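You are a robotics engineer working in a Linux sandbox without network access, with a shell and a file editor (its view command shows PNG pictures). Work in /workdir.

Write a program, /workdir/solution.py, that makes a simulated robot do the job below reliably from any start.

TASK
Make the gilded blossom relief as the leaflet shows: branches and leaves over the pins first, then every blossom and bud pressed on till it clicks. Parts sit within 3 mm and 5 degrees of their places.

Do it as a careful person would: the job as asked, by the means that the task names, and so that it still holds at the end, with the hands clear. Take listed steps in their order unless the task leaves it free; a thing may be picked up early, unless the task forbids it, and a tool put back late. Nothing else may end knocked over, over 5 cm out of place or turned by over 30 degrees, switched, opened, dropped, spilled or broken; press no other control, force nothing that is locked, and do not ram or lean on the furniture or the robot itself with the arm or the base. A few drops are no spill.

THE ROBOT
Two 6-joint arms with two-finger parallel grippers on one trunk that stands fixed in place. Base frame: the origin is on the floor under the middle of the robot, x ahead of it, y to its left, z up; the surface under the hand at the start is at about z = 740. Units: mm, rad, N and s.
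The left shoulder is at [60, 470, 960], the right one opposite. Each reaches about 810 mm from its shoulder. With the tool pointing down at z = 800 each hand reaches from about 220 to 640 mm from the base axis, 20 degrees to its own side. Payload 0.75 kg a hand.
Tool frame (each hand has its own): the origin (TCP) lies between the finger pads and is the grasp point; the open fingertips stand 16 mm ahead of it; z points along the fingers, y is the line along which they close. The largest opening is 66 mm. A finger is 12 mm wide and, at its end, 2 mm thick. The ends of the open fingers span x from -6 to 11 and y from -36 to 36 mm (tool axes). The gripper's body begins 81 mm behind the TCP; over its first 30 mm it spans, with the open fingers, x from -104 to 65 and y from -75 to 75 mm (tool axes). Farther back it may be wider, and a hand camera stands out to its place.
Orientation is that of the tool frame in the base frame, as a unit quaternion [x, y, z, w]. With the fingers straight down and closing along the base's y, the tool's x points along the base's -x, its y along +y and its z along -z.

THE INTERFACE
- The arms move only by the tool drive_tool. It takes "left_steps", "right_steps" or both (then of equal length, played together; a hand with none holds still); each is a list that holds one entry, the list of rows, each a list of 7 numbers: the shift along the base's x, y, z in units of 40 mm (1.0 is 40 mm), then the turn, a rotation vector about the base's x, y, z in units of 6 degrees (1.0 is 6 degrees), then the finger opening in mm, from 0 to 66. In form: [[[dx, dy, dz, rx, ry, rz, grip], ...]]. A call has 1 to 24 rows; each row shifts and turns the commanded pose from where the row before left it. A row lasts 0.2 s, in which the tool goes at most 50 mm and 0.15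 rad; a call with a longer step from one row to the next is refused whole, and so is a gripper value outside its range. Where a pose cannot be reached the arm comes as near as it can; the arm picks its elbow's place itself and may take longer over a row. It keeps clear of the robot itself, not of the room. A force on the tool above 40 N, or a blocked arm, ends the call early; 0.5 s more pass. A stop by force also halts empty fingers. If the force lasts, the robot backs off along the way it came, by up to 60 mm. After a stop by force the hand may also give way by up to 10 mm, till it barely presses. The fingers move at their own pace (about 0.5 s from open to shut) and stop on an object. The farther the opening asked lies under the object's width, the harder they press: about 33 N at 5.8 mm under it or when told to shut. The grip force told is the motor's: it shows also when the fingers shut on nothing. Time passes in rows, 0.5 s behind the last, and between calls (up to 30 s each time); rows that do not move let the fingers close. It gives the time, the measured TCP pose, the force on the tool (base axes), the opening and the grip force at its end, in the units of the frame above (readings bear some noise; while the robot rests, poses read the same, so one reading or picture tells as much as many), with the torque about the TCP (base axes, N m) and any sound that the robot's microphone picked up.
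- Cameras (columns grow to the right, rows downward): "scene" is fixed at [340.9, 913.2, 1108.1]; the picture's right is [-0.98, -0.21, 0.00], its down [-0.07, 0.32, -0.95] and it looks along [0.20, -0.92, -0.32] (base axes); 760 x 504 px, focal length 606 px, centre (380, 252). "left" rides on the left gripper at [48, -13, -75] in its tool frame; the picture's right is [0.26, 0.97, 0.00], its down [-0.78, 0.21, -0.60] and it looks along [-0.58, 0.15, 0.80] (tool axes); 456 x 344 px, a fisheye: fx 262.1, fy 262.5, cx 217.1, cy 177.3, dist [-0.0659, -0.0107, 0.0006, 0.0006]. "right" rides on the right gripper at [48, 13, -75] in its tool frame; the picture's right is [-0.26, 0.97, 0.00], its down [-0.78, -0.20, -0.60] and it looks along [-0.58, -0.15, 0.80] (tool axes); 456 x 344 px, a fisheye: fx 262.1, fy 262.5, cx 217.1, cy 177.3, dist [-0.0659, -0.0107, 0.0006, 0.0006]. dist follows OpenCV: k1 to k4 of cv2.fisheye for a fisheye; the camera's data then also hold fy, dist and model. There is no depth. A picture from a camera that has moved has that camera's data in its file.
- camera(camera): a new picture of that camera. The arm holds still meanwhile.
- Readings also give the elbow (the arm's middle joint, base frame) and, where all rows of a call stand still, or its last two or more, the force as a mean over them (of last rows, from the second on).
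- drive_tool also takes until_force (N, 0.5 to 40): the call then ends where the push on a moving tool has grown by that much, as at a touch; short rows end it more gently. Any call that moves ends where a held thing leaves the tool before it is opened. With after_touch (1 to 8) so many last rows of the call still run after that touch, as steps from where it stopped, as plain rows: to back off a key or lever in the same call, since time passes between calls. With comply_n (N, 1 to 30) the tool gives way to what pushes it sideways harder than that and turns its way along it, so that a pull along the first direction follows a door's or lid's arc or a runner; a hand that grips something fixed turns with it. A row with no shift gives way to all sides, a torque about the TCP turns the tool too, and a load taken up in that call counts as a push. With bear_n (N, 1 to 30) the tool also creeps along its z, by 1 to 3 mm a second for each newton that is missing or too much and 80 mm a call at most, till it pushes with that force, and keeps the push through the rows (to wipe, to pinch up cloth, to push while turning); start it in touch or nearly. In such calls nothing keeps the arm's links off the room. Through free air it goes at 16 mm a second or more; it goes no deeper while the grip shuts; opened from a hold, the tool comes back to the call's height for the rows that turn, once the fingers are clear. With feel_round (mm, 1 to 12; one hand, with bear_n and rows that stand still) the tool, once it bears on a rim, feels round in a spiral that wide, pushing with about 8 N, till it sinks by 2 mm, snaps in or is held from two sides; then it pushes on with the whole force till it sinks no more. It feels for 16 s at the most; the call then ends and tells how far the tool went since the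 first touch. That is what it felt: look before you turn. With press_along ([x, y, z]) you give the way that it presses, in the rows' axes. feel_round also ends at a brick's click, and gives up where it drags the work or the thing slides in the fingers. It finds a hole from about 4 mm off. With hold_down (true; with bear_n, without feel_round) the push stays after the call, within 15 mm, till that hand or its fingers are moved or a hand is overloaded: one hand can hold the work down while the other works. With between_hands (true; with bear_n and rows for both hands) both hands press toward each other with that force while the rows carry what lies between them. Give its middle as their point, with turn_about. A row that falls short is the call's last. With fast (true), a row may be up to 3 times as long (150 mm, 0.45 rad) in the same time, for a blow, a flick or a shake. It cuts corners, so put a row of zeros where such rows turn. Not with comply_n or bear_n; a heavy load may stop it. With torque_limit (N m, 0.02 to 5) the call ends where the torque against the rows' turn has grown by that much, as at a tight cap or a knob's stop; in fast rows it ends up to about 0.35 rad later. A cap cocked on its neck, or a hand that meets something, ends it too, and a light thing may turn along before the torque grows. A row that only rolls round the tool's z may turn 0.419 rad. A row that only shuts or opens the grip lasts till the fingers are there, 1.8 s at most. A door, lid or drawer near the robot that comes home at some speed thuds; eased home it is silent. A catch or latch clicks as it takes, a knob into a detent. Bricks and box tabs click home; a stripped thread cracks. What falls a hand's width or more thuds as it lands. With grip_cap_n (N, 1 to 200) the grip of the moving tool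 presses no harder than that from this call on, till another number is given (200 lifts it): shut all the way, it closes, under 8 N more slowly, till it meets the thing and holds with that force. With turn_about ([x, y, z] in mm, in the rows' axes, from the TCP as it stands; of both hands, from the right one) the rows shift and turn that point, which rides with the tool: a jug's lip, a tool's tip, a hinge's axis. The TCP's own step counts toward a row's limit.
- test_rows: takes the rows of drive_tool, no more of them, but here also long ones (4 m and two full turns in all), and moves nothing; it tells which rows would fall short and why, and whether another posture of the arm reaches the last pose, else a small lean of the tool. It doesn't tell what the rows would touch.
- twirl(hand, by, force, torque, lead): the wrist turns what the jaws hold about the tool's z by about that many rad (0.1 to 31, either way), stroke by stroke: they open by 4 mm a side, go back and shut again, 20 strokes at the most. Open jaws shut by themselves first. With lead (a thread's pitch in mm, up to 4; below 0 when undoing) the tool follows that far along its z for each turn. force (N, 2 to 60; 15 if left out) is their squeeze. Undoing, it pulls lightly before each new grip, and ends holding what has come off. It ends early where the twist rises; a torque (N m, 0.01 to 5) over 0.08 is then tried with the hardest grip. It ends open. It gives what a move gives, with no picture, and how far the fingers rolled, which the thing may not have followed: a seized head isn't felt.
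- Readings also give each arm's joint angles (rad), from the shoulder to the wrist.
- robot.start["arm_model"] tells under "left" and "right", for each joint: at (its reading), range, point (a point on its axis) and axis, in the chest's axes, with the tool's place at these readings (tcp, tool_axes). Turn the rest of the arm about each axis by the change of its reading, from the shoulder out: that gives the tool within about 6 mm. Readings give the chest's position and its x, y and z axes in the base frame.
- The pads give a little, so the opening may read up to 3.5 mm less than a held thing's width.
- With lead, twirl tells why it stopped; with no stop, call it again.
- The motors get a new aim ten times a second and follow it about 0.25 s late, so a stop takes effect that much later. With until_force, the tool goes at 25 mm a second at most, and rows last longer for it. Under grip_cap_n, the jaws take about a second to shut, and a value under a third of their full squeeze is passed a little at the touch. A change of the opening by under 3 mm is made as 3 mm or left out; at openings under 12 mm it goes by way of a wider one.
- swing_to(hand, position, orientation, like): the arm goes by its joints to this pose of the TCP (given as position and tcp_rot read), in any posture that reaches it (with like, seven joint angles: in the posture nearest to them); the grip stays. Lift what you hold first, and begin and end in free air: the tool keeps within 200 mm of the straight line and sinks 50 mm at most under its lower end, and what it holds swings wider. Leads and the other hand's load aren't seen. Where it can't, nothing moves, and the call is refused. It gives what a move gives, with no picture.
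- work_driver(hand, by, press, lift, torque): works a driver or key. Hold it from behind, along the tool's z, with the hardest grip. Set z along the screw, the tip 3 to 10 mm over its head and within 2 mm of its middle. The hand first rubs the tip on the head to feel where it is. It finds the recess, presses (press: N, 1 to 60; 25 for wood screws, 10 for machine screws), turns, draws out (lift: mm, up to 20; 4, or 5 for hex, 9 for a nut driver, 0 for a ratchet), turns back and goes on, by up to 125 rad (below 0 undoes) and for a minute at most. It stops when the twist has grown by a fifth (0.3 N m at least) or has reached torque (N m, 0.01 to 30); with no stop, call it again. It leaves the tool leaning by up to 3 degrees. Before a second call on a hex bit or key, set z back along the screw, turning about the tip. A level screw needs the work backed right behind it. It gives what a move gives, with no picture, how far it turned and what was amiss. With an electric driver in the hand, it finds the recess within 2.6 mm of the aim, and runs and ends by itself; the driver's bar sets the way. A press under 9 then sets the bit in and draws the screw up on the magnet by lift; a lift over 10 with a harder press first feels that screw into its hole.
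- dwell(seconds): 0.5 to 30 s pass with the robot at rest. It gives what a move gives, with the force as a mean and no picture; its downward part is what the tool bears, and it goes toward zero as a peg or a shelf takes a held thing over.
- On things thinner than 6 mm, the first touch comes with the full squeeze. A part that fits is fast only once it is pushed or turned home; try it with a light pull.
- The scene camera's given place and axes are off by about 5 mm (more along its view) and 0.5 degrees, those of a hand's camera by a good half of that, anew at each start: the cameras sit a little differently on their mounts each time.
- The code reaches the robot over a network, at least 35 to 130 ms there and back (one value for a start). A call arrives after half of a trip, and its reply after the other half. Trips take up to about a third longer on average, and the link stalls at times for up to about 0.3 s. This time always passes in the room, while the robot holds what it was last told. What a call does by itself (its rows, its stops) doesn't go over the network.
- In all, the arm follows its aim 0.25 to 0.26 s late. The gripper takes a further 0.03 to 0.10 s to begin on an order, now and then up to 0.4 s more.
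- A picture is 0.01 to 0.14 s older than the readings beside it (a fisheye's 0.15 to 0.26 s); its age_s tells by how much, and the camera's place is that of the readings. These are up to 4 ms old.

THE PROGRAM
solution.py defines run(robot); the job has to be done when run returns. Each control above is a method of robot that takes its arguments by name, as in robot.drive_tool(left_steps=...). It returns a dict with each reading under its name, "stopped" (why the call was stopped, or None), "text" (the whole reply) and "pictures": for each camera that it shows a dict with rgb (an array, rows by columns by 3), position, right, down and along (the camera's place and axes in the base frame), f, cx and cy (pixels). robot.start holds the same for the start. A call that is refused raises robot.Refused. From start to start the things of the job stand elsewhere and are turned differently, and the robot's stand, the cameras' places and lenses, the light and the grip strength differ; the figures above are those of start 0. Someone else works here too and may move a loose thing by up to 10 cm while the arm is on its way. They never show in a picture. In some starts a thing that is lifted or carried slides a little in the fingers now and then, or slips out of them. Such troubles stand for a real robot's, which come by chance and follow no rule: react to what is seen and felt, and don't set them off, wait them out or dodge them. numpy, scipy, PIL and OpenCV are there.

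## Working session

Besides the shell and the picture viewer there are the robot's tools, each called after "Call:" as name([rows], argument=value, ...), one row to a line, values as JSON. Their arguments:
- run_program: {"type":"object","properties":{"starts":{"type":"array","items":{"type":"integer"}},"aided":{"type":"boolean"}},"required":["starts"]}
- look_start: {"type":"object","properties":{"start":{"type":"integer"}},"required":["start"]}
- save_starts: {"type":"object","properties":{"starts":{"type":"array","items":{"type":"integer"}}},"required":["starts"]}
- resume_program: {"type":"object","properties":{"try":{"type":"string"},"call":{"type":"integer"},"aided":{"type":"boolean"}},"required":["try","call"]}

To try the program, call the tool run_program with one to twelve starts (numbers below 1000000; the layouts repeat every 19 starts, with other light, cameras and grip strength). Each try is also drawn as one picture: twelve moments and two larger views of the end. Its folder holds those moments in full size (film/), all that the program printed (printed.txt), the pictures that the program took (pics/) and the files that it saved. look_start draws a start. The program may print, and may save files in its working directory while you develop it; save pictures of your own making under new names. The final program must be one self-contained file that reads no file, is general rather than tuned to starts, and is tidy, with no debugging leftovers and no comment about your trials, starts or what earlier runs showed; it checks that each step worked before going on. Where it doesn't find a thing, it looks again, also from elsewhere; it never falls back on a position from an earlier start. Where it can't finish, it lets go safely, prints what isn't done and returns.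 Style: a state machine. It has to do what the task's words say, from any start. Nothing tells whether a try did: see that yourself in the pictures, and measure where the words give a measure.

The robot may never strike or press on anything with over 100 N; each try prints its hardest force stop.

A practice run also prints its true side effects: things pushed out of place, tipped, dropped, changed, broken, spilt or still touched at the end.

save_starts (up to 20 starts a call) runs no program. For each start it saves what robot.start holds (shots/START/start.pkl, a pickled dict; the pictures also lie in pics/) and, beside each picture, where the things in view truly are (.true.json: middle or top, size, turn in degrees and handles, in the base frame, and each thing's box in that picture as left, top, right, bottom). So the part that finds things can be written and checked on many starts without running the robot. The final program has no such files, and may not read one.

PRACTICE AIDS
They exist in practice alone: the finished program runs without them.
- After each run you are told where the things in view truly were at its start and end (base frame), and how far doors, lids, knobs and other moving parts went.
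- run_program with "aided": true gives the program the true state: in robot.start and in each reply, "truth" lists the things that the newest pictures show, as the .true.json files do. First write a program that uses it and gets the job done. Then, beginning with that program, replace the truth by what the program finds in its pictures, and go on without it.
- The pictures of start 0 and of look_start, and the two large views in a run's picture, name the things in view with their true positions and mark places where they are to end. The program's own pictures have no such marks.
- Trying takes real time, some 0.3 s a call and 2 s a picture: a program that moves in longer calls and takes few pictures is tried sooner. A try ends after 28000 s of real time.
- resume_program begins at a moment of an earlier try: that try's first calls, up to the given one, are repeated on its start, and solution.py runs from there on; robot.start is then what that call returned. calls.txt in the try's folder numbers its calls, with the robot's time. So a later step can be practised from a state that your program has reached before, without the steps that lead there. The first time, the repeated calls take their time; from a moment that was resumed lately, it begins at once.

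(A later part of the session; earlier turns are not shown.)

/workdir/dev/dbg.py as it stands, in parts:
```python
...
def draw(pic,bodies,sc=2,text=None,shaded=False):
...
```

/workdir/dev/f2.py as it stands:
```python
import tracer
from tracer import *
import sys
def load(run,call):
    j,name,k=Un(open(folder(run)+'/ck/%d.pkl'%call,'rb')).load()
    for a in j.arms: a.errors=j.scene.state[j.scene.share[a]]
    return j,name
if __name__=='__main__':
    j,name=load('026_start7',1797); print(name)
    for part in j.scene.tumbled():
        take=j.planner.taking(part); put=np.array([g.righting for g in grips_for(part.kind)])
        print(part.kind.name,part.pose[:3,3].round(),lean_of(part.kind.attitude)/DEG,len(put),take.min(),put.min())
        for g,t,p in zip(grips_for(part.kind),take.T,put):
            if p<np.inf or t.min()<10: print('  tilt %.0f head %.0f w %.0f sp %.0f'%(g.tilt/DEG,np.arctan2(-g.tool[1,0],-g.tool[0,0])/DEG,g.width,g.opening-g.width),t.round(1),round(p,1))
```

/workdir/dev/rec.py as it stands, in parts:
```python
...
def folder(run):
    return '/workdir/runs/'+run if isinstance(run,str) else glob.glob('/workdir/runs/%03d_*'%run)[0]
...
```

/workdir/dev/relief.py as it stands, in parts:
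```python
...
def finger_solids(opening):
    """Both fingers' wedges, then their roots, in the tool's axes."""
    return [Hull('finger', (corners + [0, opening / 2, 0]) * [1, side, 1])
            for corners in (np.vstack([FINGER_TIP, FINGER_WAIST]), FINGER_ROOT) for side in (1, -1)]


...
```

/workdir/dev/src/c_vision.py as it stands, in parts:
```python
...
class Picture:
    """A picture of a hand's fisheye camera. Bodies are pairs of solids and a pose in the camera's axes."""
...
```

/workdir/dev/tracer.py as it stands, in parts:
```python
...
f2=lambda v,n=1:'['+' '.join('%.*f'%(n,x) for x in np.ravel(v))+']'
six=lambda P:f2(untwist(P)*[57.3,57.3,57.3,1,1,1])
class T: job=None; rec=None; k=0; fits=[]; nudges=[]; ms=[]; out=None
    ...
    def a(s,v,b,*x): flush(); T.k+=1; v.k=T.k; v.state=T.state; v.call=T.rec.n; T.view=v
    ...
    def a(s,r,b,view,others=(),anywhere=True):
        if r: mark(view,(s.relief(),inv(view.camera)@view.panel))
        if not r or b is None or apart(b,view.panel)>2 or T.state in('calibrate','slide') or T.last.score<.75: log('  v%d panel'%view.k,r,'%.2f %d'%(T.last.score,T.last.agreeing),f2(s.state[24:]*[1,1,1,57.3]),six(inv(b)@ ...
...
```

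```bash
cd /workdir/dev; sed -n 9,400p ../runs/038_start78/trace.txt | grep -v "panel False\|parts  missing" | cut -c1-200 | head -130
```

```text
  v8 panel True 0.98 377 [552.3 15.3 739.7 -91.4] [0.0 -0.0 -0.5 0.5 -0.9 0.4] [-1.0 -0.7 0.6 2.7 -0.6 0.2]
  v9 panel True 0.73 69 [551.7 15.3 740.2 -91.7] [-0.0 0.0 -0.2 -0.3 -1.1 0.5] [-1.0 -0.5 0.4 2.7 -0.6 0.4]
  v9 parts bu wh wh wh bu pi pi pi pi wh missing ['th', 'lo', 'fo', 'be', 'le', 'bu', 'pi', 'wh'] 10
  v10 panel True 0.93 94 [551.3 14.8 740.4 -91.7] [0.0 0.1 0.0 -0.2 -0.7 1.3] [-1.0 -0.5 0.5 2.7 -0.6 0.6]
  v10 parts bu wh pi wh pi pi bu pi missing ['th', 'lo', 'fo', 'be', 'le'] 13
  v11 parts bu wh pi pi pi wh pi missing ['th', 'lo', 'fo', 'be', 'le'] 13
  v12 panel True 0.89 306 [552.1 14.8 740.2 -91.8] [-0.0 -0.0 -0.1 0.3 0.7 -0.7] [-1.0 -0.5 0.4 2.6 -0.6 0.6]
  v12 parts bu wh wh pi wh pi pi pi missing ['th', 'lo', 'fo', 'be', 'le'] 13
  v13 panel True 0.88 138 [551.7 14.6 740.1 -91.6] [0.0 -0.0 0.1 0.6 -0.4 0.1] [0.5 -0.5 0.5 -1.4 -1.1 2.2]
  v13 parts fo lo be th missing ['le'] 17
  v14 panel True 0.97 119 [551.6 14.3 740.1 -91.7] [0.0 -0.0 -0.0 0.5 0.1 0.3] [0.5 -0.4 0.5 -1.4 -1.1 2.2]
  v14 parts lo le le be le missing [] 20
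  v15 parts be fo missing [] 20
  v16 panel True 0.99 271 [551.9 14.7 740.1 -91.7] [-0.0 0.1 0.0 -0.8 0.1 -0.3] [0.5 -0.4 0.5 -1.4 -1.1 2.2]
  v16 parts lo be th missing [] 20
PLAN_PULL #51 t100 sb0
PICK #51 t100 sb0 right white blossom [357 -162 740] tilt 0 -> [485 -325]
  v17 refit True 0.94 137 [-0.0 -0.0 -0.3 0.5 -0.2 -0.2]
  v18 refit True 0.95 180 [-0.1 0.0 -0.0 -0.2 -0.5 -0.2]
    shut 32.2
SET_DOWN #61 t118 sb0
  v19 held 0.83 151 w32.2 [-0.2 -0.4 0.3 0.6 -0.1 -0.4]
    F[1 1 2] F[-0 0 12]
  v20 refit True 0.97 143 [0.0 -0.0 -0.3 -0.5 -0.1 -0.0]
PLAN_PULL #76 t134 sb0
PICK #76 t134 sb0 right white blossom [448 -191 740] tilt 0 -> [510 -475]
  v21 refit True 0.97 139 [0.0 0.0 -0.4 0.2 0.1 -0.3]
  v22 refit True 0.97 187 [-0.0 -0.0 0.1 -0.9 -0.3 -0.2]
    shut 32.2
SET_DOWN #87 t144 sb0
  v23 held 0.91 165 w32.2 [-0.8 0.0 -0.8 1.1 -0.5 0.2]
    F[-8 1 2] F[-8 -1 7]
  v24 refit True 0.97 142 [0.0 0.0 0.4 -0.7 0.2 -0.0]
PLAN_PULL #102 t160 sb0
PICK #102 t160 sb0 right pink blossom [510 -207 740] tilt 0 -> [510 -550]
  v25 refit True 0.94 119 [0.0 0.0 0.1 0.8 -1.2 -0.1]
  v26 refit True 0.89 146 [0.0 -0.1 0.3 -0.3 0.2 0.3]
    shut 27.5
SET_DOWN #112 t172 sb0
  v27 held 0.93 154 w27.5 [-0.1 -0.4 0.3 -0.1 0.7 0.3]
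    F[0 -0 2] F[-9 1 10]
  v28 refit True 0.93 117 [-0.0 -0.0 -0.4 1.0 0.1 0.2]
PLAN_PULL #127 t188 sb0
SLIDE #127 t188 sb0 left [ 25. -55.] [-101 -43 0] from [551.9 14.7 740.1 -91.7] expect [450.5 -27.9] -92 tilt 32
  v29 panel True 0.99 379 [552.4 14.8 740.1 -91.7] [-0.0 -0.0 0.0 -0.1 0.5 0.5] 
    shut 6.7
    [13 -11 -4]w7 [14 -7 -3]w7 [10 -0 -1]w7 [10 -0 -1]w7 [9 -0 -2]w7 [12 -4 -2]w7 [8 -3 -2]w7 [12 -6 -2]w7 [11 -4 -3]w7
  v30 panel True 0.96 381 [454.5 -27.5 740.1 -93.7] [-0.0 0.0 -2.1 -0.1 2.1 -0.3] 
PLAN_PULL #153 t225 sb0
SLIDE #153 t225 sb0 right [ 25. -55.] [-93 -8 0] from [454.5 -27.5 740.1 -93.7] expect [363.3 -41.0] -99 tilt 10
  v31 panel True 0.96 391 [455.2 -26.8 739.9 -93.8] [-0.0 -0.0 -0.2 -0.6 0.5 -0.7] 
    shut 7.0
    [10 9 -4]w7 [9 7 -5]w7 [9 7 -7]w7 [9 8 -8]w7 [8 9 -8]w7 [7 8 -8]w7 [8 7 -9]w7 [8 7 -9]w7
  v32 panel True 0.93 344 [363.0 -38.1 740.0 -97.1] [0.0 0.1 2.0 -3.2 -0.4 0.3] 
PLAN_PULL #176 t259 sb0
CHOOSE #176 t259 sb0
PICK #176 t259 sb0 left thick branch [383 267 740] tilt 0 -> thick branch at (-75, -52)
  v33 refit True 0.89 281 [0.1 -0.2 0.0 -0.5 0.8 -0.5]
  v34 refit True 0.82 318 [0.3 -0.3 -0.1 0.3 -0.9 -0.7]
    settle failed [-1.4 0.5 -4.8] False [-0.5 1.0 11.0]
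PLAN_PULL #186 t275 sb1
CHOOSE #186 t275 sb1
PICK #186 t275 sb1 left thick branch [383 267 739] tilt 0 -> thick branch at (-75, -52)
  v35 refit True 0.88 286 [0.2 -0.2 0.0 -0.1 0.9 0.1]
  v36 refit True 0.83 318 [0.1 0.0 -0.1 -0.2 -0.3 -0.6]
    settle failed [-1.5 0.6 -5.4] False [-2.3 0.8 6.6]
PLAN_PULL #196 t285 sb2
CHOOSE #196 t285 sb2
PICK #196 t285 sb2 left thick branch [383 267 738] tilt 0 -> thick branch at (-75, -52)
  v37 refit True 0.89 269 [0.1 -0.1 0.1 0.2 0.5 0.6]
  v38 refit True 0.80 297 [-0.0 0.1 -0.1 -0.1 -0.8 -0.5]
    settle failed [-0.6 0.4 -4.8] False [-3.0 2.6 9.0]
PLAN_PULL #206 t294 sb3
CHOOSE #206 t294 sb3
PICK #206 t294 sb3 left thick branch [383 267 738] tilt 0 -> thick branch at (-75, -52)
  v39 refit True 0.92 280 [0.1 -0.1 -0.0 0.1 0.7 0.7]
  v40 refit True 0.84 310 [-0.0 0.1 0.1 -0.6 -0.4 -0.4]
    settle failed [-0.5 -0.3 -4.5] False [-2.8 2.3 8.9]
PLAN_PULL #216 t304 sb4
CHOOSE #216 t304 sb4
PICK #216 t304 sb4 left thick branch [384 267 739] tilt 0 -> thick branch at (-75, -52)
  v41 refit True 0.86 262 [0.1 -0.1 -0.1 0.8 -0.2 -0.2]
  v42 refit True 0.81 312 [0.1 0.0 -0.0 -0.5 -0.0 -0.5]
    settle failed [-0.5 -0.8 -5.2] False [-2.4 2.0 14.8]
PLAN_PULL #226 t313 sb5
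CHOOSE #226 t313 sb5
PICK #226 t313 sb5 left thick branch [383 267 738] tilt 18 -> thick branch at (-75, -52)
  v43 refit True 0.91 259 [-0.2 0.1 0.1 1.5 1.8 0.4]
  v44 refit True 0.84 296 [0.0 -0.1 -0.3 0.0 -1.0 0.0]
    settle failed [-0.1 -0.8 -5.1] False [-6.2 4.1 10.1]
PLAN_PULL #237 t326 sb6
CHOOSE #237 t326 sb6
PICK #237 t326 sb6 left thick branch [382 265 739] tilt 0 -> thick branch at (-75, -52)
  v45 refit True 0.87 254 [-0.0 -0.0 0.2 -1.0 -0.4 0.1]
  v46 refit True 0.83 302 [-0.0 0.1 0.3 -0.4 -1.2 -0.7]
    settle failed [-1.4 1.6 -5.5] False [-2.9 1.3 9.8]
PLAN_PULL #247 t337 sb7
CHOOSE #247 t337 sb7
PICK #247 t337 sb7 left thick branch [383 268 738] tilt 0 -> thick branch at (-75, -52)
  v47 refit True 0.91 293 [0.1 -0.2 -0.3 0.4 0.5 0.6]
  v48 refit True 0.81 315 [-0.1 0.1 0.4 -0.1 -0.5 -1.1]
    settle failed [-0.9 0.7 -5.9] False [-2.7 2.6 15.3]
PLAN_PULL #257 t346 sb8
CHOOSE #257 t346 sb8
PICK #257 t346 sb8 left thick branch [383 267 737] tilt 0 -> thick branch at (-75, -52)
  v49 refit True 0.91 283 [0.1 -0.2 -0.3 -0.1 1.4 0.9]
  v50 refit True 0.78 291 [-0.0 0.1 -0.1 -0.4 -0.6 0.1]
    settle failed [-1.6 1.1 -4.7] False [-2.5 1.0 12.7]
PLAN_PULL #267 t356 sb9
CHOOSE #267 t356 sb9
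PICK #267 t356 sb9 left thick branch [383 267 738] tilt 10 -> thick branch at (-75, -52)
  v51 refit True 0.90 276 [-0.3 0.1 0.1 1.0 0.6 -0.2]
  v52 refit True 0.81 296 [-0.1 0.1 -0.1 0.0 -0.5 -0.1]
    settle failed [0.0 -0.0 -5.4] False [-2.9 2.9 12.1]
PLAN_PULL #278 t368 sb10
CHOOSE #278 t368 sb10
PICK #278 t368 sb10 left thick branch [383 266 738] tilt 0 -> thick branch at (-75, -52)
  v53 refit True 0.81 262 [-0.2 0.0 0.0 -0.7 -0.3 0.3]
  v54 refit True 0.71 279 [-0.1 0.1 0.1 -0.1 0.0 -0.0]
    settle failed [-0.9 0.3 -5.1] False [-2.5 3.1 12.1]
PLAN_PULL #288 t378 sb11
CHOOSE #288 t378 sb11
PICK #288 t378 sb11 left thick branch [383 267 738] tilt 0 -> thick branch at (-75, -52)
  v55 refit True 0.86 259 [0.2 -0.1 -0.0 -0.1 0.5 0.4]
  v56 refit True 0.80 305 [0.0 0.1 0.0 0.1 -0.9 -0.5]
    settle failed [0.1 -0.2 -5.0] False [-8.8 5.5 16.0]
PLAN_PULL #299 t390 sb12
CHOOSE #299 t390 sb12
PICK #299 t390 sb12 left thick branch [383 267 738] tilt 10 -> thick branch at (-75, -52)
  v57 refit True 0.91 259 [0.1 -0.1 -0.0 0.3 1.3 0.4]
```

```bash
cd /workdir/dev; cat src/d_arm.py; cat dbg.py; grep -n "FINGER_\|def finger_solids" -A3 src/b_shapes.py | head -50
```

```text
# ---------------------------------------------------------------- the arms

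LINK_TO_TOOL = ry(np.pi / 2)
REACH = 592.  # of the wrist, from the shoulder
JOINTS = [0, 1, 3, 4, 5, 6]  # the readings that belong to the six joints
STIFFNESS = np.array([43, 265, 227, 10, 37, 10]) * 1e3  # N mm / rad
TIP = np.array([4., 0., 14.])  # between the fingertips, in the tool's axes
OPEN = 66.


class Arm:
    """One arm's geometry and drive.

    `angles` are as the motors read them, and `aim` is what the motors were last told. `errors` (six of the joints,
    six of the camera's mount) turn readings into true poses; `fingers` is the tool's pose in the camera's axes."""

    def __init__(self, robot, side):
        self.robot, self.side = robot, side
        self.sign = 1 if side == 'left' else -1
        model = robot.start['arm_model'][side]
        joints = np.array([model['point'][1], model['point'][3], model['point'][5], model['tcp']], float)
        self.shoulder = joints[0] + robot.start['chest position']
        self.lengths = norm(np.diff(joints, axis=0))
        self.senses, self.zeros, self.readings = np.array([-self.sign, 1, 1, -self.sign, 1, -self.sign]), 0., 0
        self.read(robot.start)
        self.lowest = self.angles[1] + model['range'][1][1] - model['at'][1]
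        self.aim, self.grip = self.angles + self.springs(self.angles)[0], OPEN
        self.halted, self.clicked, self.parked = False, False, False
        self.mount = inv(self.forward(self.angles)) @ Picture(robot.start['pictures'][side]).told
        self.fingers, self.errors, self.finger_fits = inv(self.mount), np.zeros(12), []

    def forward(self, angles):
        upper = rz(angles[0]) @ ry(angles[1])
        lower = upper @ ry(angles[2])
        hand = lower @ rx(angles[3]) @ ry(angles[4]) @ rx(angles[5])
        return frame(hand @ LINK_TO_TOOL, self.shoulder + self.lengths @ [upper[:, 0], lower[:, 0], hand[:, 0]])

    def backward(self, pose):
        a, b, c = self.lengths
        wrist = pose[:3, 3] - c * pose[:3, 2] - self.shoulder
        d = min(norm(wrist), a + b - 1e-3)
        waist = heading_of(wrist)
        upper = -np.arctan2(wrist[2], norm(wrist[:2])) - np.arccos((a * a + d * d - b * b) / (2 * a * d))
        elbow = np.arccos((d * d - a * a - b * b) / (2 * a * b))
        m = (rz(waist) @ ry(upper + elbow)).T @ pose[:3, :3] @ LINK_TO_TOOL.T
        return np.array([waist, upper, elbow, np.arctan2(m[1, 0], -m[2, 0]), np.arccos(np.clip(m[0, 0], -1, 1)),
                         np.arctan2(m[0, 1], m[0, 2])])

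    def slopes(self, angles):
        """How the tool turns and shifts, in its own axes, with each joint."""
        back = inv(self.forward(angles))
        return np.array([untwist(back @ self.forward(angles + step)) for step in np.eye(6) * 1e-5]).T / 1e-5

    def shifts(self, point):
        """How a point of the tool shifts, in the base's axes, with each joint."""
        slopes = self.slopes(self.angles)
        return self.tool()[:3, :3] @ (slopes[3:] + np.cross(slopes[:3].T, point).T)

    def camera(self, angles, errors=None):
        errors = self.errors if errors is None else errors
        return self.forward(angles + errors[:6]) @ self.mount @ twist(errors[6:])

    def tool(self, angles=None):
        """Where the tool truly is."""
        return self.camera(self.angles if angles is None else angles) @ self.fingers

    def angles_for(self, tool):
        return self.backward(tool @ inv(self.mount @ twist(self.errors[6:]) @ self.fingers)) - self.errors[:6]

    def stretch(self, tool):
        """How far the wrist is from the shoulder."""
        return norm(tool[:3, 3] - self.lengths[2] * tool[:3, 2] - self.shoulder)

    def reaches(self, tool):
        if not 230 < self.stretch(tool) < REACH:
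            return False
        angles = self.angles_for(tool)
        return angles[1] < self.lowest and .12 < angles[4] < 2.1 and abs(angles[3]) < 1.7 and abs(angles[5]) < 2.8

    def bearing(self, point):
        return heading_of(point[:2] - self.shoulder[:2])

    def distance(self, point):
        return norm(point[:2] - self.shoulder[:2])

    def read(self, reply):
        """Blends the joints' readings with the tool's, which are finer in position."""
        pose = frame(Rotation.from_quat(reply[self.side + '_tcp_rot']).as_matrix(), reply[self.side + '_position'])
        joints, angles = np.array(reply[self.side + '_joint angles'])[JOINTS] * self.senses, self.backward(pose)
        self.readings += 1
        self.zeros += (angles - joints - self.zeros) / self.readings
        weighted = self.slopes(angles) * np.repeat([.6, .006], 3)[:, None]
        self.angles = angles + np.linalg.solve(weighted.T @ weighted + np.eye(6), joints + self.zeros - angles)
        self.opening = reply[self.side + '_width']
        self.force = np.array(reply[self.side + '_wrist_force'])

    @staticmethod
    def springs(angles):
        """A joint rests at its aim less a sag, give or take its friction's slack; both grow with its load."""
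        forearm = .6 * np.cos(angles[1] + angles[2])
        whole = np.cos(angles[1]) + forearm
        return (np.array([0, -.015 * whole, -.01 * forearm, 0, 0, 0]),
                np.array([.002, .003 + .008 * whole, .005, .0025, .003, .0025]))

    def learn(self, before, trust):
        """After a move in free air, a joint that went has used up its slack; that tells where its aim is."""
        sag, slack = self.springs(self.angles)
        moved, lag = self.angles - before, self.aim - self.angles - sag
        self.aim = self.aim + trust * (np.clip(lag + np.sign(moved) * (abs(moved) > .0015), -slack, slack) - lag)

    def drive(self, aims, pace=45):
        """Leads the joints' aim through the given angles, by at most `pace` mm in a row, and rests."""
        rows, pose = [], self.forward(self.aim)
        for aim in aims:
            goal = self.forward(np.r_[aim[0], min(aim[1], self.lowest - .003), aim[2:]])
            move, turn = goal[:3, 3] - pose[:3, 3], logm(goal[:3, :3] @ pose[:3, :3].T)
            count = int(max(norm(move) / pace, norm(turn) / .14)) + 1
            rows += [(np.r_[move / count / 40, turn / count / (6 * DEG), self.grip].tolist(),
                      frame(expm(turn * k / count) @ pose[:3, :3], pose[:3, 3] + move * k / count))
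                     for k in range(1, count + 1)]
            pose = goal
        rows.append(([0.] * 6 + [float(self.grip)], pose))
        for begin in range(0, len(rows), 24):
            batch = rows[begin:begin + 24]
            reply = self.robot.drive_tool(**{self.side + '_steps': [[row for row, _ in batch]]})
            self.read(reply)
            self.aim, self.parked = self.backward(batch[-1][1]), False
            self.clicked |= 'snap' in reply['text']
            self.halted = bool(reply['stopped']) or 'out of reach' in reply['text']
            if self.halted:
                self.aim = self.angles
                break

    def move(self, tools, pace=45, free=True):
        """Goes through true tool poses, with the joints' sag and slack allowed for."""
        aims, path = [], [self.angles] + [self.angles_for(tool) for tool in tools]
        for before, goal in zip(path, path[1:]):
            sag, slack = self.springs(goal)
            aims.append(goal + sag + slack * np.clip((goal - before) / .003, -1, 1))
        self.drive(aims, pace)
        if free and not self.halted:
            self.learn(path[-2], [.2, .6, .5, .3, .5, .3])

    def nudge(self, step, point=TIP, free=True):
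        """Shifts a point of the tool a little. The aim isn't turned, as the arm follows turns only in jerks."""
        effect, before = self.shifts(point), self.angles
        cause = np.linalg.solve(self.slopes(before), np.vstack([np.zeros((3, 3)), self.tool()[:3, :3].T]))
        sag, slack = self.springs(self.angles)
        lag, order = np.clip(self.aim - self.angles - sag, -slack, slack), np.zeros(3)
        for _ in range(100):
            wound = lag + cause @ order
            order += .4 * (step - effect @ (wound - np.clip(wound, -slack, slack)))
        self.drive([self.backward(shift(order) @ self.forward(self.aim))], 5)
        if free and not self.halted:
            self.learn(before, .8)

    def press(self, force, point=TIP):
        """Winds the joints up so that a point of the tool pushes straight down; a force of 0 unwinds them."""
        windup = -force * self.shifts(point)[2] / STIFFNESS
        sag, slack = self.springs(self.angles)
        aim = self.angles + sag + windup + np.clip(windup, -slack, slack)
        self.drive([(self.aim + aim) / 2, aim])

    def set_grip(self, opening):
        self.grip = min(opening, OPEN)
        self.drive([])

    def miss(self, goal, point=TIP):
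        return apply(goal, point) - apply(self.tool(), point)

    def route(self, goal, points):
        """Poses on the joints' straight way to a goal, lifted so that the given points of the tool don't dip."""
        start, end = self.angles, self.angles_for(goal)
        tools = [self.tool(angles) for angles in np.linspace(start, end, int(abs(end - start).max() / .08) + 2)]
        lows = np.array([apply(tool, points)[:, 2].min() for tool in tools])
        lifts = np.maximum(np.linspace(lows[0], lows[-1], len(lows)) - lows, 0)
        return [shift(0, 0, lift) @ tool for lift, tool in zip(lifts, tools)][1:]

    def photograph(self):
        reply = self.robot.camera(camera=self.side)
        self.clicked |= 'snap' in reply['text']
        self.drive([])
        return Picture(reply['pictures'][self.side])


from relief import *
from mont import mont
np.set_printoptions(precision=2,suppress=True,linewidth=180)
def draw(pic,bodies,sc=2,text=None,shaded=False):
    im=cv2.resize(pic.rgb[...,::-1],None,fx=sc,fy=sc,interpolation=cv2.INTER_CUBIC)
    for i,b in enumerate(bodies):
        P,uv,n,a,c=pic.edges(b,pic.outlines(bodies[:i]+bodies[i+1:]))
        if len(P)==0: continue
        off,ok=pic.seek(uv,n,a,c,2,shaded)
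        for u,o,g in zip(uv,off,ok):
            cv2.circle(im,tuple(int(round(v)) for v in (u+.5)*sc-.5),0,(0,255,0) if g and abs(o)<1 else (255,255,0) if g else (0,0,255),1)
    if text: cv2.putText(im,text,(4,16),0,.55,(0,255,255),1)
    return im
class Fake:
    def __init__(s,start): s.start=start
79:FINGER_TIP = np.array([(x, y, 16.9) for x in (-1.1, 8.9) for y in (-.1, 1.85)])
80:FINGER_WAIST = np.array([(x, y, -35) for x in (-19.8, 19.2) for y in (5.05, 24.5)])
81:FINGER_ROOT = np.array([(x, y, z) for x in (-21, 21)
82-                        for y, z in ((4.6, -30), (23, -30), (33, -35), (37, -44), (37, -64), (7, -64))])
83-
84-
85:def finger_solids(opening):
86-    """Both fingers' wedges, then their roots, in the tool's axes."""
87-    return [Hull('finger', (corners + [0, opening / 2, 0]) * [1, side, 1])
88:            for corners in (np.vstack([FINGER_TIP, FINGER_WAIST]), FINGER_ROOT) for side in (1, -1)]
89-
90-
91-class Kind:
```

```bash
cd /workdir/dev; cat > x4.py <<'E'
import glob,sys
from f2 import load as ld
from tracer import *
for d in sorted(glob.glob('/workdir/runs/03[278]_*')):
    run=d.split('/')[-1]
    cs=sorted(int(f.split('/')[-1][:-4]) for f in glob.glob(d+'/ck/*.pkl'))
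    j,name=ld(run,cs[0])
    print(run,*[six(a.mount@a.fingers)+' sd'+f2(np.std(a.finger_fits,0)[3:])+' e'+f2(a.errors[9:]) for a in j.arms])
E
python3 x4.py
```

```text
032_start40 [0.6 -0.1 0.0 -0.5 -1.2 4.0] sd[0.0 0.0 0.1] e[0.7 2.5 -3.6] [0.3 0.2 -0.2 -1.7 -1.0 1.3] sd[0.0 0.0 0.0] e[0.3 -1.0 -2.4]
032_start41 [0.0 0.0 -0.2 -2.7 1.7 1.8] sd[0.0 0.0 0.0] e[-1.3 -1.2 -3.4] [-0.1 0.2 0.4 -0.5 2.3 -3.5] sd[0.0 0.0 0.0] e[-1.8 -1.3 1.5]
032_start42 [0.1 0.1 0.2 -3.9 1.4 6.5] sd[0.0 0.0 0.1] e[-0.2 0.6 -7.0] [-0.2 0.2 0.0 0.6 1.5 2.9] sd[0.0 0.0 0.1] e[-1.0 2.3 -3.0]
032_start43 [0.2 -0.1 0.5 0.2 0.6 4.4] sd[0.0 0.0 0.1] e[-0.8 2.1 -2.8] [0.2 0.1 0.0 1.3 -4.1 2.3] sd[0.7 1.1 2.2] e[4.3 0.6 -1.4]
032_start44 [-0.1 -0.2 0.1 -1.7 -2.2 1.3] sd[0.0 0.0 0.0] e[2.6 1.0 -2.2] [0.0 -0.0 -0.1 0.9 -0.6 -5.0] sd[0.0 0.0 0.0] e[1.2 -2.0 3.3]
032_start45 [0.2 0.0 0.1 -4.6 -0.8 2.0] sd[0.0 0.0 0.0] e[1.4 -2.5 -2.8] [0.2 0.0 0.0 0.6 -0.8 -1.6] sd[0.0 0.0 0.0] e[1.3 -0.7 0.9]
032_start46 [0.4 0.1 0.2 1.4 -3.0 -0.9] sd[0.0 0.0 0.0] e[1.9 1.3 1.0] [0.1 -0.1 0.2 2.1 -1.7 -1.5] sd[0.0 0.0 0.0] e[2.8 1.4 1.1]
032_start47 [0.1 0.2 0.1 0.7 -1.6 2.2] sd[0.0 0.0 0.0] e[1.7 2.9 -2.4] [0.2 -0.2 0.3 1.9 -0.3 -5.8] sd[0.0 0.0 0.0] e[0.7 -1.3 4.7]
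032_start48 [0.1 0.1 0.3 2.0 1.0 -0.7] sd[0.0 0.0 0.0] e[-1.8 0.2 1.3] [-0.1 0.1 -0.1 2.4 2.5 -4.2] sd[0.0 0.0 0.0] e[-1.2 0.2 4.4]
032_start49 [-0.2 0.0 0.0 -0.2 0.2 -0.4] sd[0.0 0.0 0.0] e[0.1 0.3 -0.6] [-0.3 -0.1 -0.1 1.6 2.6 -2.3] sd[0.0 0.0 0.0] e[-1.2 1.0 2.3]
032_start50 [0.2 0.1 0.1 4.7 -2.4 -2.9] sd[0.0 0.0 0.0] e[0.7 2.5 5.6] [0.0 -0.1 -0.0 1.1 -0.3 -3.7] sd[0.0 0.0 0.0] e[1.0 -0.7 2.6]
032_start51 [0.5 0.0 -0.0 -2.0 -0.2 5.0] sd[0.0 0.0 0.0] e[0.3 2.1 -5.7] [0.3 0.2 -0.1 -0.5 -0.0 -0.9] sd[0.0 0.0 0.0] e[-0.7 -0.7 -0.5]
037_start58 [0.2 -0.0 0.2 0.1 -2.1 -0.8] sd[0.0 0.0 0.1] e[1.8 0.6 1.2] [0.0 -0.1 -0.1 -1.1 -3.4 1.4] sd[0.0 0.0 0.1] e[3.1 -0.9 -2.0]
037_start59 [0.1 0.2 0.3 -2.6 -1.5 1.0] sd[0.0 0.0 0.1] e[2.1 -1.7 -1.5] [-0.0 -0.0 -0.2 -3.6 -1.4 4.3] sd[0.7 1.1 2.2] e[-0.0 -0.9 -5.6]
037_start60 [0.1 0.2 0.0 -0.6 0.2 -0.9] sd[0.0 0.0 0.0] e[-0.4 -1.1 0.1] [-0.1 0.3 -0.2 0.2 1.8 -3.6] sd[0.0 0.0 0.0] e[-1.3 -1.5 2.1]
037_start61 [0.4 0.1 -0.3 0.7 4.8 2.6] sd[0.8 1.4 2.6] e[-4.1 1.3 -2.0] [-0.1 0.0 0.1 0.8 0.4 2.0] sd[0.0 0.0 0.0] e[-0.2 2.3 -2.6]
037_start62 [0.2 0.3 -0.3 3.8 0.3 0.8] sd[0.0 0.0 0.0] e[-1.1 3.0 1.6] [0.2 -0.1 0.0 2.9 0.1 -0.2] sd[0.0 0.0 0.0] e[0.9 1.7 2.3]
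037_start63 [-0.0 -0.2 -0.1 1.6 1.2 0.2] sd[0.0 0.0 0.0] e[-1.6 1.5 1.2] [0.1 -0.2 0.1 -5.0 0.6 2.4] sd[0.0 0.0 0.1] e[-1.7 -0.9 -5.6]
037_start64 [0.4 0.2 0.2 0.7 -0.7 -0.3] sd[0.0 0.0 0.0] e[0.0 0.9 1.0] [0.3 0.0 -0.1 -6.5 -1.7 6.7] sd[1.0 1.4 2.9] e[0.2 -2.1 -8.6]
037_start65 [0.5 -0.5 0.0 0.6 -1.8 -3.5] sd[0.0 0.0 0.0] e[0.6 -0.7 3.6] [0.2 0.1 -0.3 -4.0 -3.0 5.1] sd[0.9 1.4 2.8] e[2.5 -0.3 -7.0]
037_start66 [0.3 -0.1 0.3 2.2 0.4 -1.5] sd[0.0 0.0 0.1] e[-1.0 2.1 1.1] [0.0 -0.3 -0.3 -4.9 2.4 1.8] sd[0.0 0.0 0.0] e[-3.3 -2.2 -3.1]
037_start67 [0.8 0.3 -0.2 0.5 1.7 -3.5] sd[0.0 0.0 0.0] e[-2.2 -2.4 1.7] [0.1 -0.1 0.1 1.0 -1.8 -0.2] sd[0.0 0.0 0.0] e[2.3 1.7 -1.2]
037_start68 [0.3 -0.3 0.1 -2.6 -2.6 0.7] sd[0.0 0.0 0.0] e[2.7 -0.3 -1.5] [0.1 0.2 -0.1 0.6 -1.3 -2.3] sd[0.0 0.0 0.0] e[1.3 -1.0 1.1]
037_start69 [0.1 -0.0 0.2 -0.8 -1.4 1.5] sd[0.0 0.0 0.0] e[1.8 0.8 -1.3] [0.1 0.2 0.3 -1.7 0.5 0.1] sd[0.0 0.0 0.0] e[-0.8 -1.0 -1.6]
038_start70 [0.1 -0.1 0.3 -1.7 -6.0 -3.8] sd[0.0 0.0 0.1] e[6.1 -1.5 3.3] [0.1 -0.1 -0.2 -0.6 -1.2 -2.7] sd[0.0 0.0 0.0] e[1.0 -1.5 0.8]
038_start71 [0.2 0.0 0.0 -1.9 1.9 -0.0] sd[0.0 0.0 0.1] e[-1.3 -1.6 -1.2] [-0.0 0.1 0.0 -1.9 -0.4 -2.5] sd[0.0 0.0 0.0] e[0.1 -2.2 -0.6]
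038_start72 [0.4 -0.0 0.0 -0.6 -0.3 1.8] sd[0.0 0.0 0.0] e[-0.4 0.3 -1.3] [0.1 0.0 0.0 -1.7 1.7 0.4] sd[0.0 0.0 0.0] e[-2.0 -1.2 -0.1]
038_start73 [0.3 -0.0 0.4 -3.0 0.9 2.2] sd[0.0 0.0 0.1] e[-0.2 -1.3 -3.5] [0.0 0.0 0.0 -1.3 -0.1 -2.2] sd[0.0 0.0 0.0] e[-0.1 -2.3 0.3]
038_start74 [0.4 -0.2 0.2 0.7 -2.7 -3.1] sd[0.0 0.0 0.0] e[2.2 0.5 2.4] [0.0 0.2 0.1 -1.1 0.6 -0.4] sd[0.0 0.0 0.1] e[-0.9 -1.2 -1.2]
038_start75 [-0.2 -0.1 0.2 -5.0 -2.1 1.9] sd[0.0 0.0 0.1] e[3.1 -2.0 -3.0] [0.1 -0.2 -0.2 -1.1 -0.5 1.5] sd[0.0 0.0 0.1] e[0.4 0.6 -2.7]
038_start76 [0.2 0.1 0.1 -2.2 -1.6 7.4] sd[1.2 0.2 7.3] e[2.2 -5.8 1.8] [-0.2 0.2 0.3 1.0 -1.9 -3.0] sd[0.0 0.0 0.1] e[3.3 -0.9 1.4]
038_start77 [0.1 0.2 0.0 -1.3 1.1 3.2] sd[0.0 0.0 0.0] e[-0.5 -0.3 -3.1] [-0.1 0.1 0.2 3.4 1.8 -2.1] sd[0.0 0.0 0.1] e[-0.8 1.6 3.6]
038_start78 [0.1 -0.1 -0.1 -6.9 -0.9 1.8] sd[1.2 1.3 3.0] e[0.7 -2.6 -10.5] [0.2 0.4 0.1 1.7 -5.1 2.9] sd[0.9 1.5 2.9] e[4.5 1.4 -2.6]
038_start79 [0.1 -0.0 0.2 -1.1 -2.2 -3.1] sd[0.0 0.0 0.0] e[2.1 -2.4 2.4] [0.3 0.3 0.1 0.9 -3.9 1.2] sd[0.0 0.0 0.0] e[3.6 1.5 -2.5]
038_start80 [0.3 0.0 0.1 -0.4 -0.5 -1.9] sd[0.0 0.0 0.1] e[0.1 -0.7 1.3] [-0.1 0.2 0.1 -1.6 -0.9 -0.7] sd[0.0 0.0 0.1] e[0.5 -1.4 -2.4]
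038_start81 [0.0 0.0 0.4 0.5 -2.9 2.4] sd[0.0 0.0 0.0] e[2.7 2.9 -1.5] [-0.2 0.1 0.2 -0.5 3.1 -1.8] sd[0.0 0.0 0.0] e[-2.2 -0.7 1.0]
```

```bash
cd /workdir/dev; cat > x5.py <<'E'
import glob,sys
from f2 import load as ld
from tracer import *
from rec import load as lg
ims=[]
for run,side in (('038_start76',0),('038_start78',0),('038_start78',1),('037_start64',1),('037_start61',0),('037_start60',0)):
    d=folder(run); cs=sorted(int(f.split('/')[-1][:-4]) for f in glob.glob(d+'/ck/*.pkl'))
    j,name=ld(run,cs[0]); arm=j.arms[side]
    print(run,arm.side); print(np.array(arm.finger_fits)*[57,57,57,1,1,1])
    pics=[r['pictures'][arm.side] for n,k,r in lg(run)[:52] if n=='camera' and k['camera']==arm.side]
    p=Picture(pics[1]); w=finger_solids(65.9)[:2]
    ims.append(draw(p,[(w,arm.fingers)],text=run+arm.side))
cv2.imwrite('a.png',np.vstack([np.hstack(ims[:3]),np.hstack(ims[3:])]))
E
python3 x5.py
```

```text
038_start76 left
[[ 0.27  0.07  0.1  -4.41 -1.82 -6.09]
 [ 0.21  0.12  0.06 -4.43 -1.84 -6.03]
 [ 0.21  0.07  0.2  -2.2  -1.46  7.4 ]
 [ 0.22  0.14 -0.06 -2.17 -1.59  7.55]
 [ 0.26  0.55  0.01 -1.88 -1.5   9.02]
 [ 0.13 -0.1   0.27 -1.77 -1.35 10.19]
 [ 0.25  0.08  0.07 -4.42 -1.83 -6.04]]
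038_start78 left
[[-0.31 -0.03 -1.53 -6.92 -1.65  0.72]
 [-0.32 -0.03 -1.54 -6.93 -1.67  0.73]
 [ 0.28 -0.09  0.15 -6.48 -0.94  1.77]
 [ 0.07 -0.24 -0.05 -5.52 -0.89  6.67]
 [-0.29 -0.06 -1.51 -6.91 -1.65  0.62]
 [ 0.27 -0.09  0.17 -9.1   1.51  7.03]
 [ 0.25 -0.12  0.18 -9.09  1.51  6.94]]
038_start78 right
[[ 0.5   0.37  1.19  3.4  -2.02 -2.99]
 [ 0.23  0.36  0.12  1.65 -5.14  2.97]
 [ 0.2   0.3   0.14  1.66 -5.13  2.87]
 [ 0.59  0.45  1.21  3.39 -2.02 -2.91]
 [ 0.54  0.41  1.2   3.4  -2.03 -2.98]
 [ 0.18  0.29  0.09  1.66 -5.16  2.86]
 [ 0.19  0.3   0.11  1.66 -5.15  2.87]]
037_start64 right
[[ 0.66  0.12  1.37 -4.37  1.49  0.27]
 [ 0.27  0.03 -0.08 -6.54 -1.7   6.76]
 [ 0.26 -0.01 -0.08 -6.52 -1.69  6.65]
 [ 0.66  0.08  1.38 -4.36  1.51  0.26]
 [ 0.27 -0.05 -0.11 -6.55 -1.72  6.84]
 [ 0.24 -0.03 -0.11 -6.53 -1.71  6.7 ]
 [ 0.27  0.   -0.08 -6.53 -1.7   6.71]]
037_start61 left
[[ 0.    0.23 -1.48  2.39  1.76 -3.13]
 [ 0.42  0.12 -0.27  0.66  4.84  2.58]
 [ 0.36  0.12 -0.29  0.65  4.82  2.57]
 [-0.    0.18 -1.5   2.37  1.74 -3.06]
 [ 0.42  0.12 -0.25  0.66  4.85  2.57]
 [ 0.43  0.12 -0.24  0.66  4.87  2.58]
 [ 0.43  0.11 -0.25  0.66  4.85  2.53]]
037_start60 left
[[ 0.16  0.19  0.04 -0.6   0.24 -0.94]
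 [ 0.12  0.21  0.04 -0.62  0.22 -0.92]
 [ 0.08  0.17 -0.   -0.62  0.2  -0.92]
 [ 0.14  0.2   0.06 -0.61  0.24 -0.91]
 [ 0.15  0.18  0.06 -0.6   0.24 -0.96]
 [ 0.18  0.21  0.08 -0.6   0.25 -0.97]
 [ 0.14  0.19  0.04 -0.6   0.23 -0.96]]
```

View /workdir/dev/a.png

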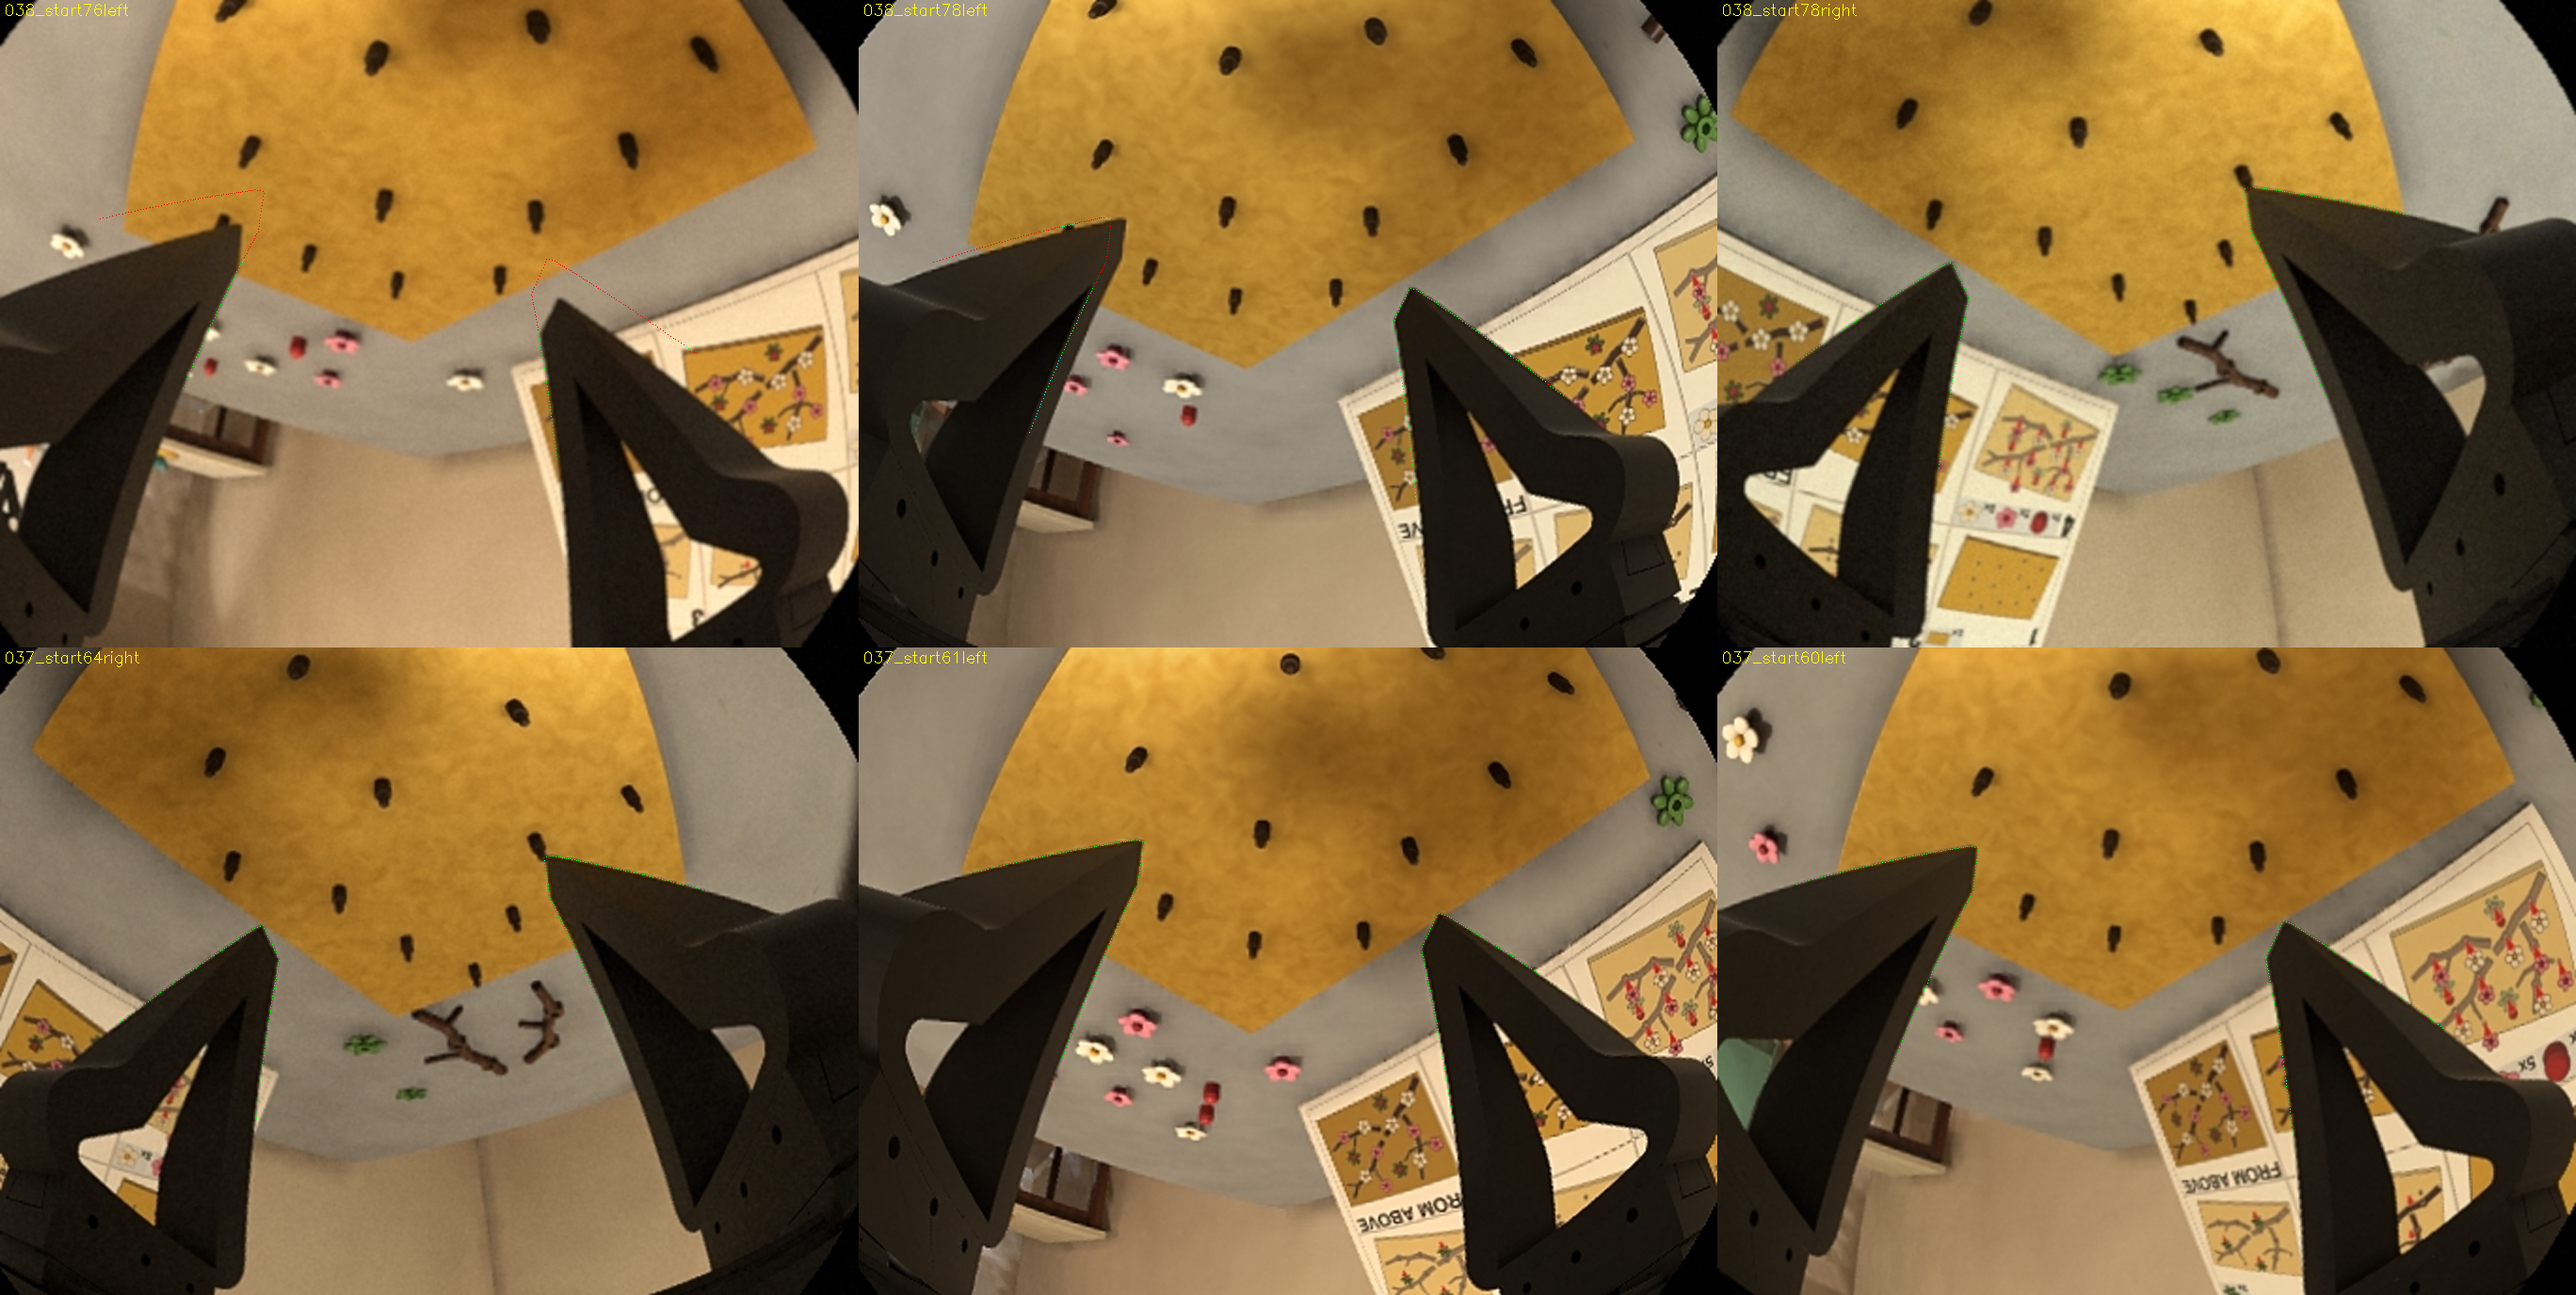

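Call:
save_starts(starts=[200,201,202,203,204,205,206,207,208,209,210,211,212,213,214,215,216,217,218,219])

```text
shots/200: start.pkl, pics/000_scene.true.json, pics/000_right.true.json, pics/000_left.true.json
shots/201: start.pkl, pics/000_scene.true.json, pics/000_right.true.json, pics/000_left.true.json
shots/202: start.pkl, pics/000_scene.true.json, pics/000_right.true.json, pics/000_left.true.json
shots/203: start.pkl, pics/000_scene.true.json, pics/000_right.true.json, pics/000_left.true.json
shots/204: start.pkl, pics/000_scene.true.json, pics/000_right.true.json, pics/000_left.true.json
shots/205: start.pkl, pics/000_scene.true.json, pics/000_right.true.json, pics/000_left.true.json
shots/206: start.pkl, pics/000_scene.true.json, pics/000_right.true.json, pics/000_left.true.json
shots/207: start.pkl, pics/000_scene.true.json, pics/000_right.true.json, pics/000_left.true.json
shots/208: start.pkl, pics/000_scene.true.json, pics/000_right.true.json, pics/000_left.true.json
shots/209: start.pkl, pics/000_scene.true.json, pics/000_right.true.json, pics/000_left.true.json
shots/210: start.pkl, pics/000_scene.true.json, pics/000_right.true.json, pics/000_left.true.json
shots/211: start.pkl, pics/000_scene.true.json, pics/000_right.true.json, pics/000_left.true.json
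shots/212: start.pkl, pics/000_scene.true.json, pics/000_right.true.json, pics/000_left.true.json
shots/213: start.pkl, pics/000_scene.true.json, pics/000_right.true.json, pics/000_left.true.json
shots/214: start.pkl, pics/000_scene.true.json, pics/000_right.true.json, pics/000_left.true.json
shots/215: start.pkl, pics/000_scene.true.json, pics/000_right.true.json, pics/000_left.true.json
shots/216: start.pkl, pics/000_scene.true.json, pics/000_right.true.json, pics/000_left.true.json
shots/217: start.pkl, pics/000_scene.true.json, pics/000_right.true.json, pics/000_left.true.json
shots/218: start.pkl, pics/000_scene.true.json, pics/000_right.true.json, pics/000_left.true.json
shots/219: start.pkl, pics/000_scene.true.json, pics/000_right.true.json, pics/000_left.true.json
```

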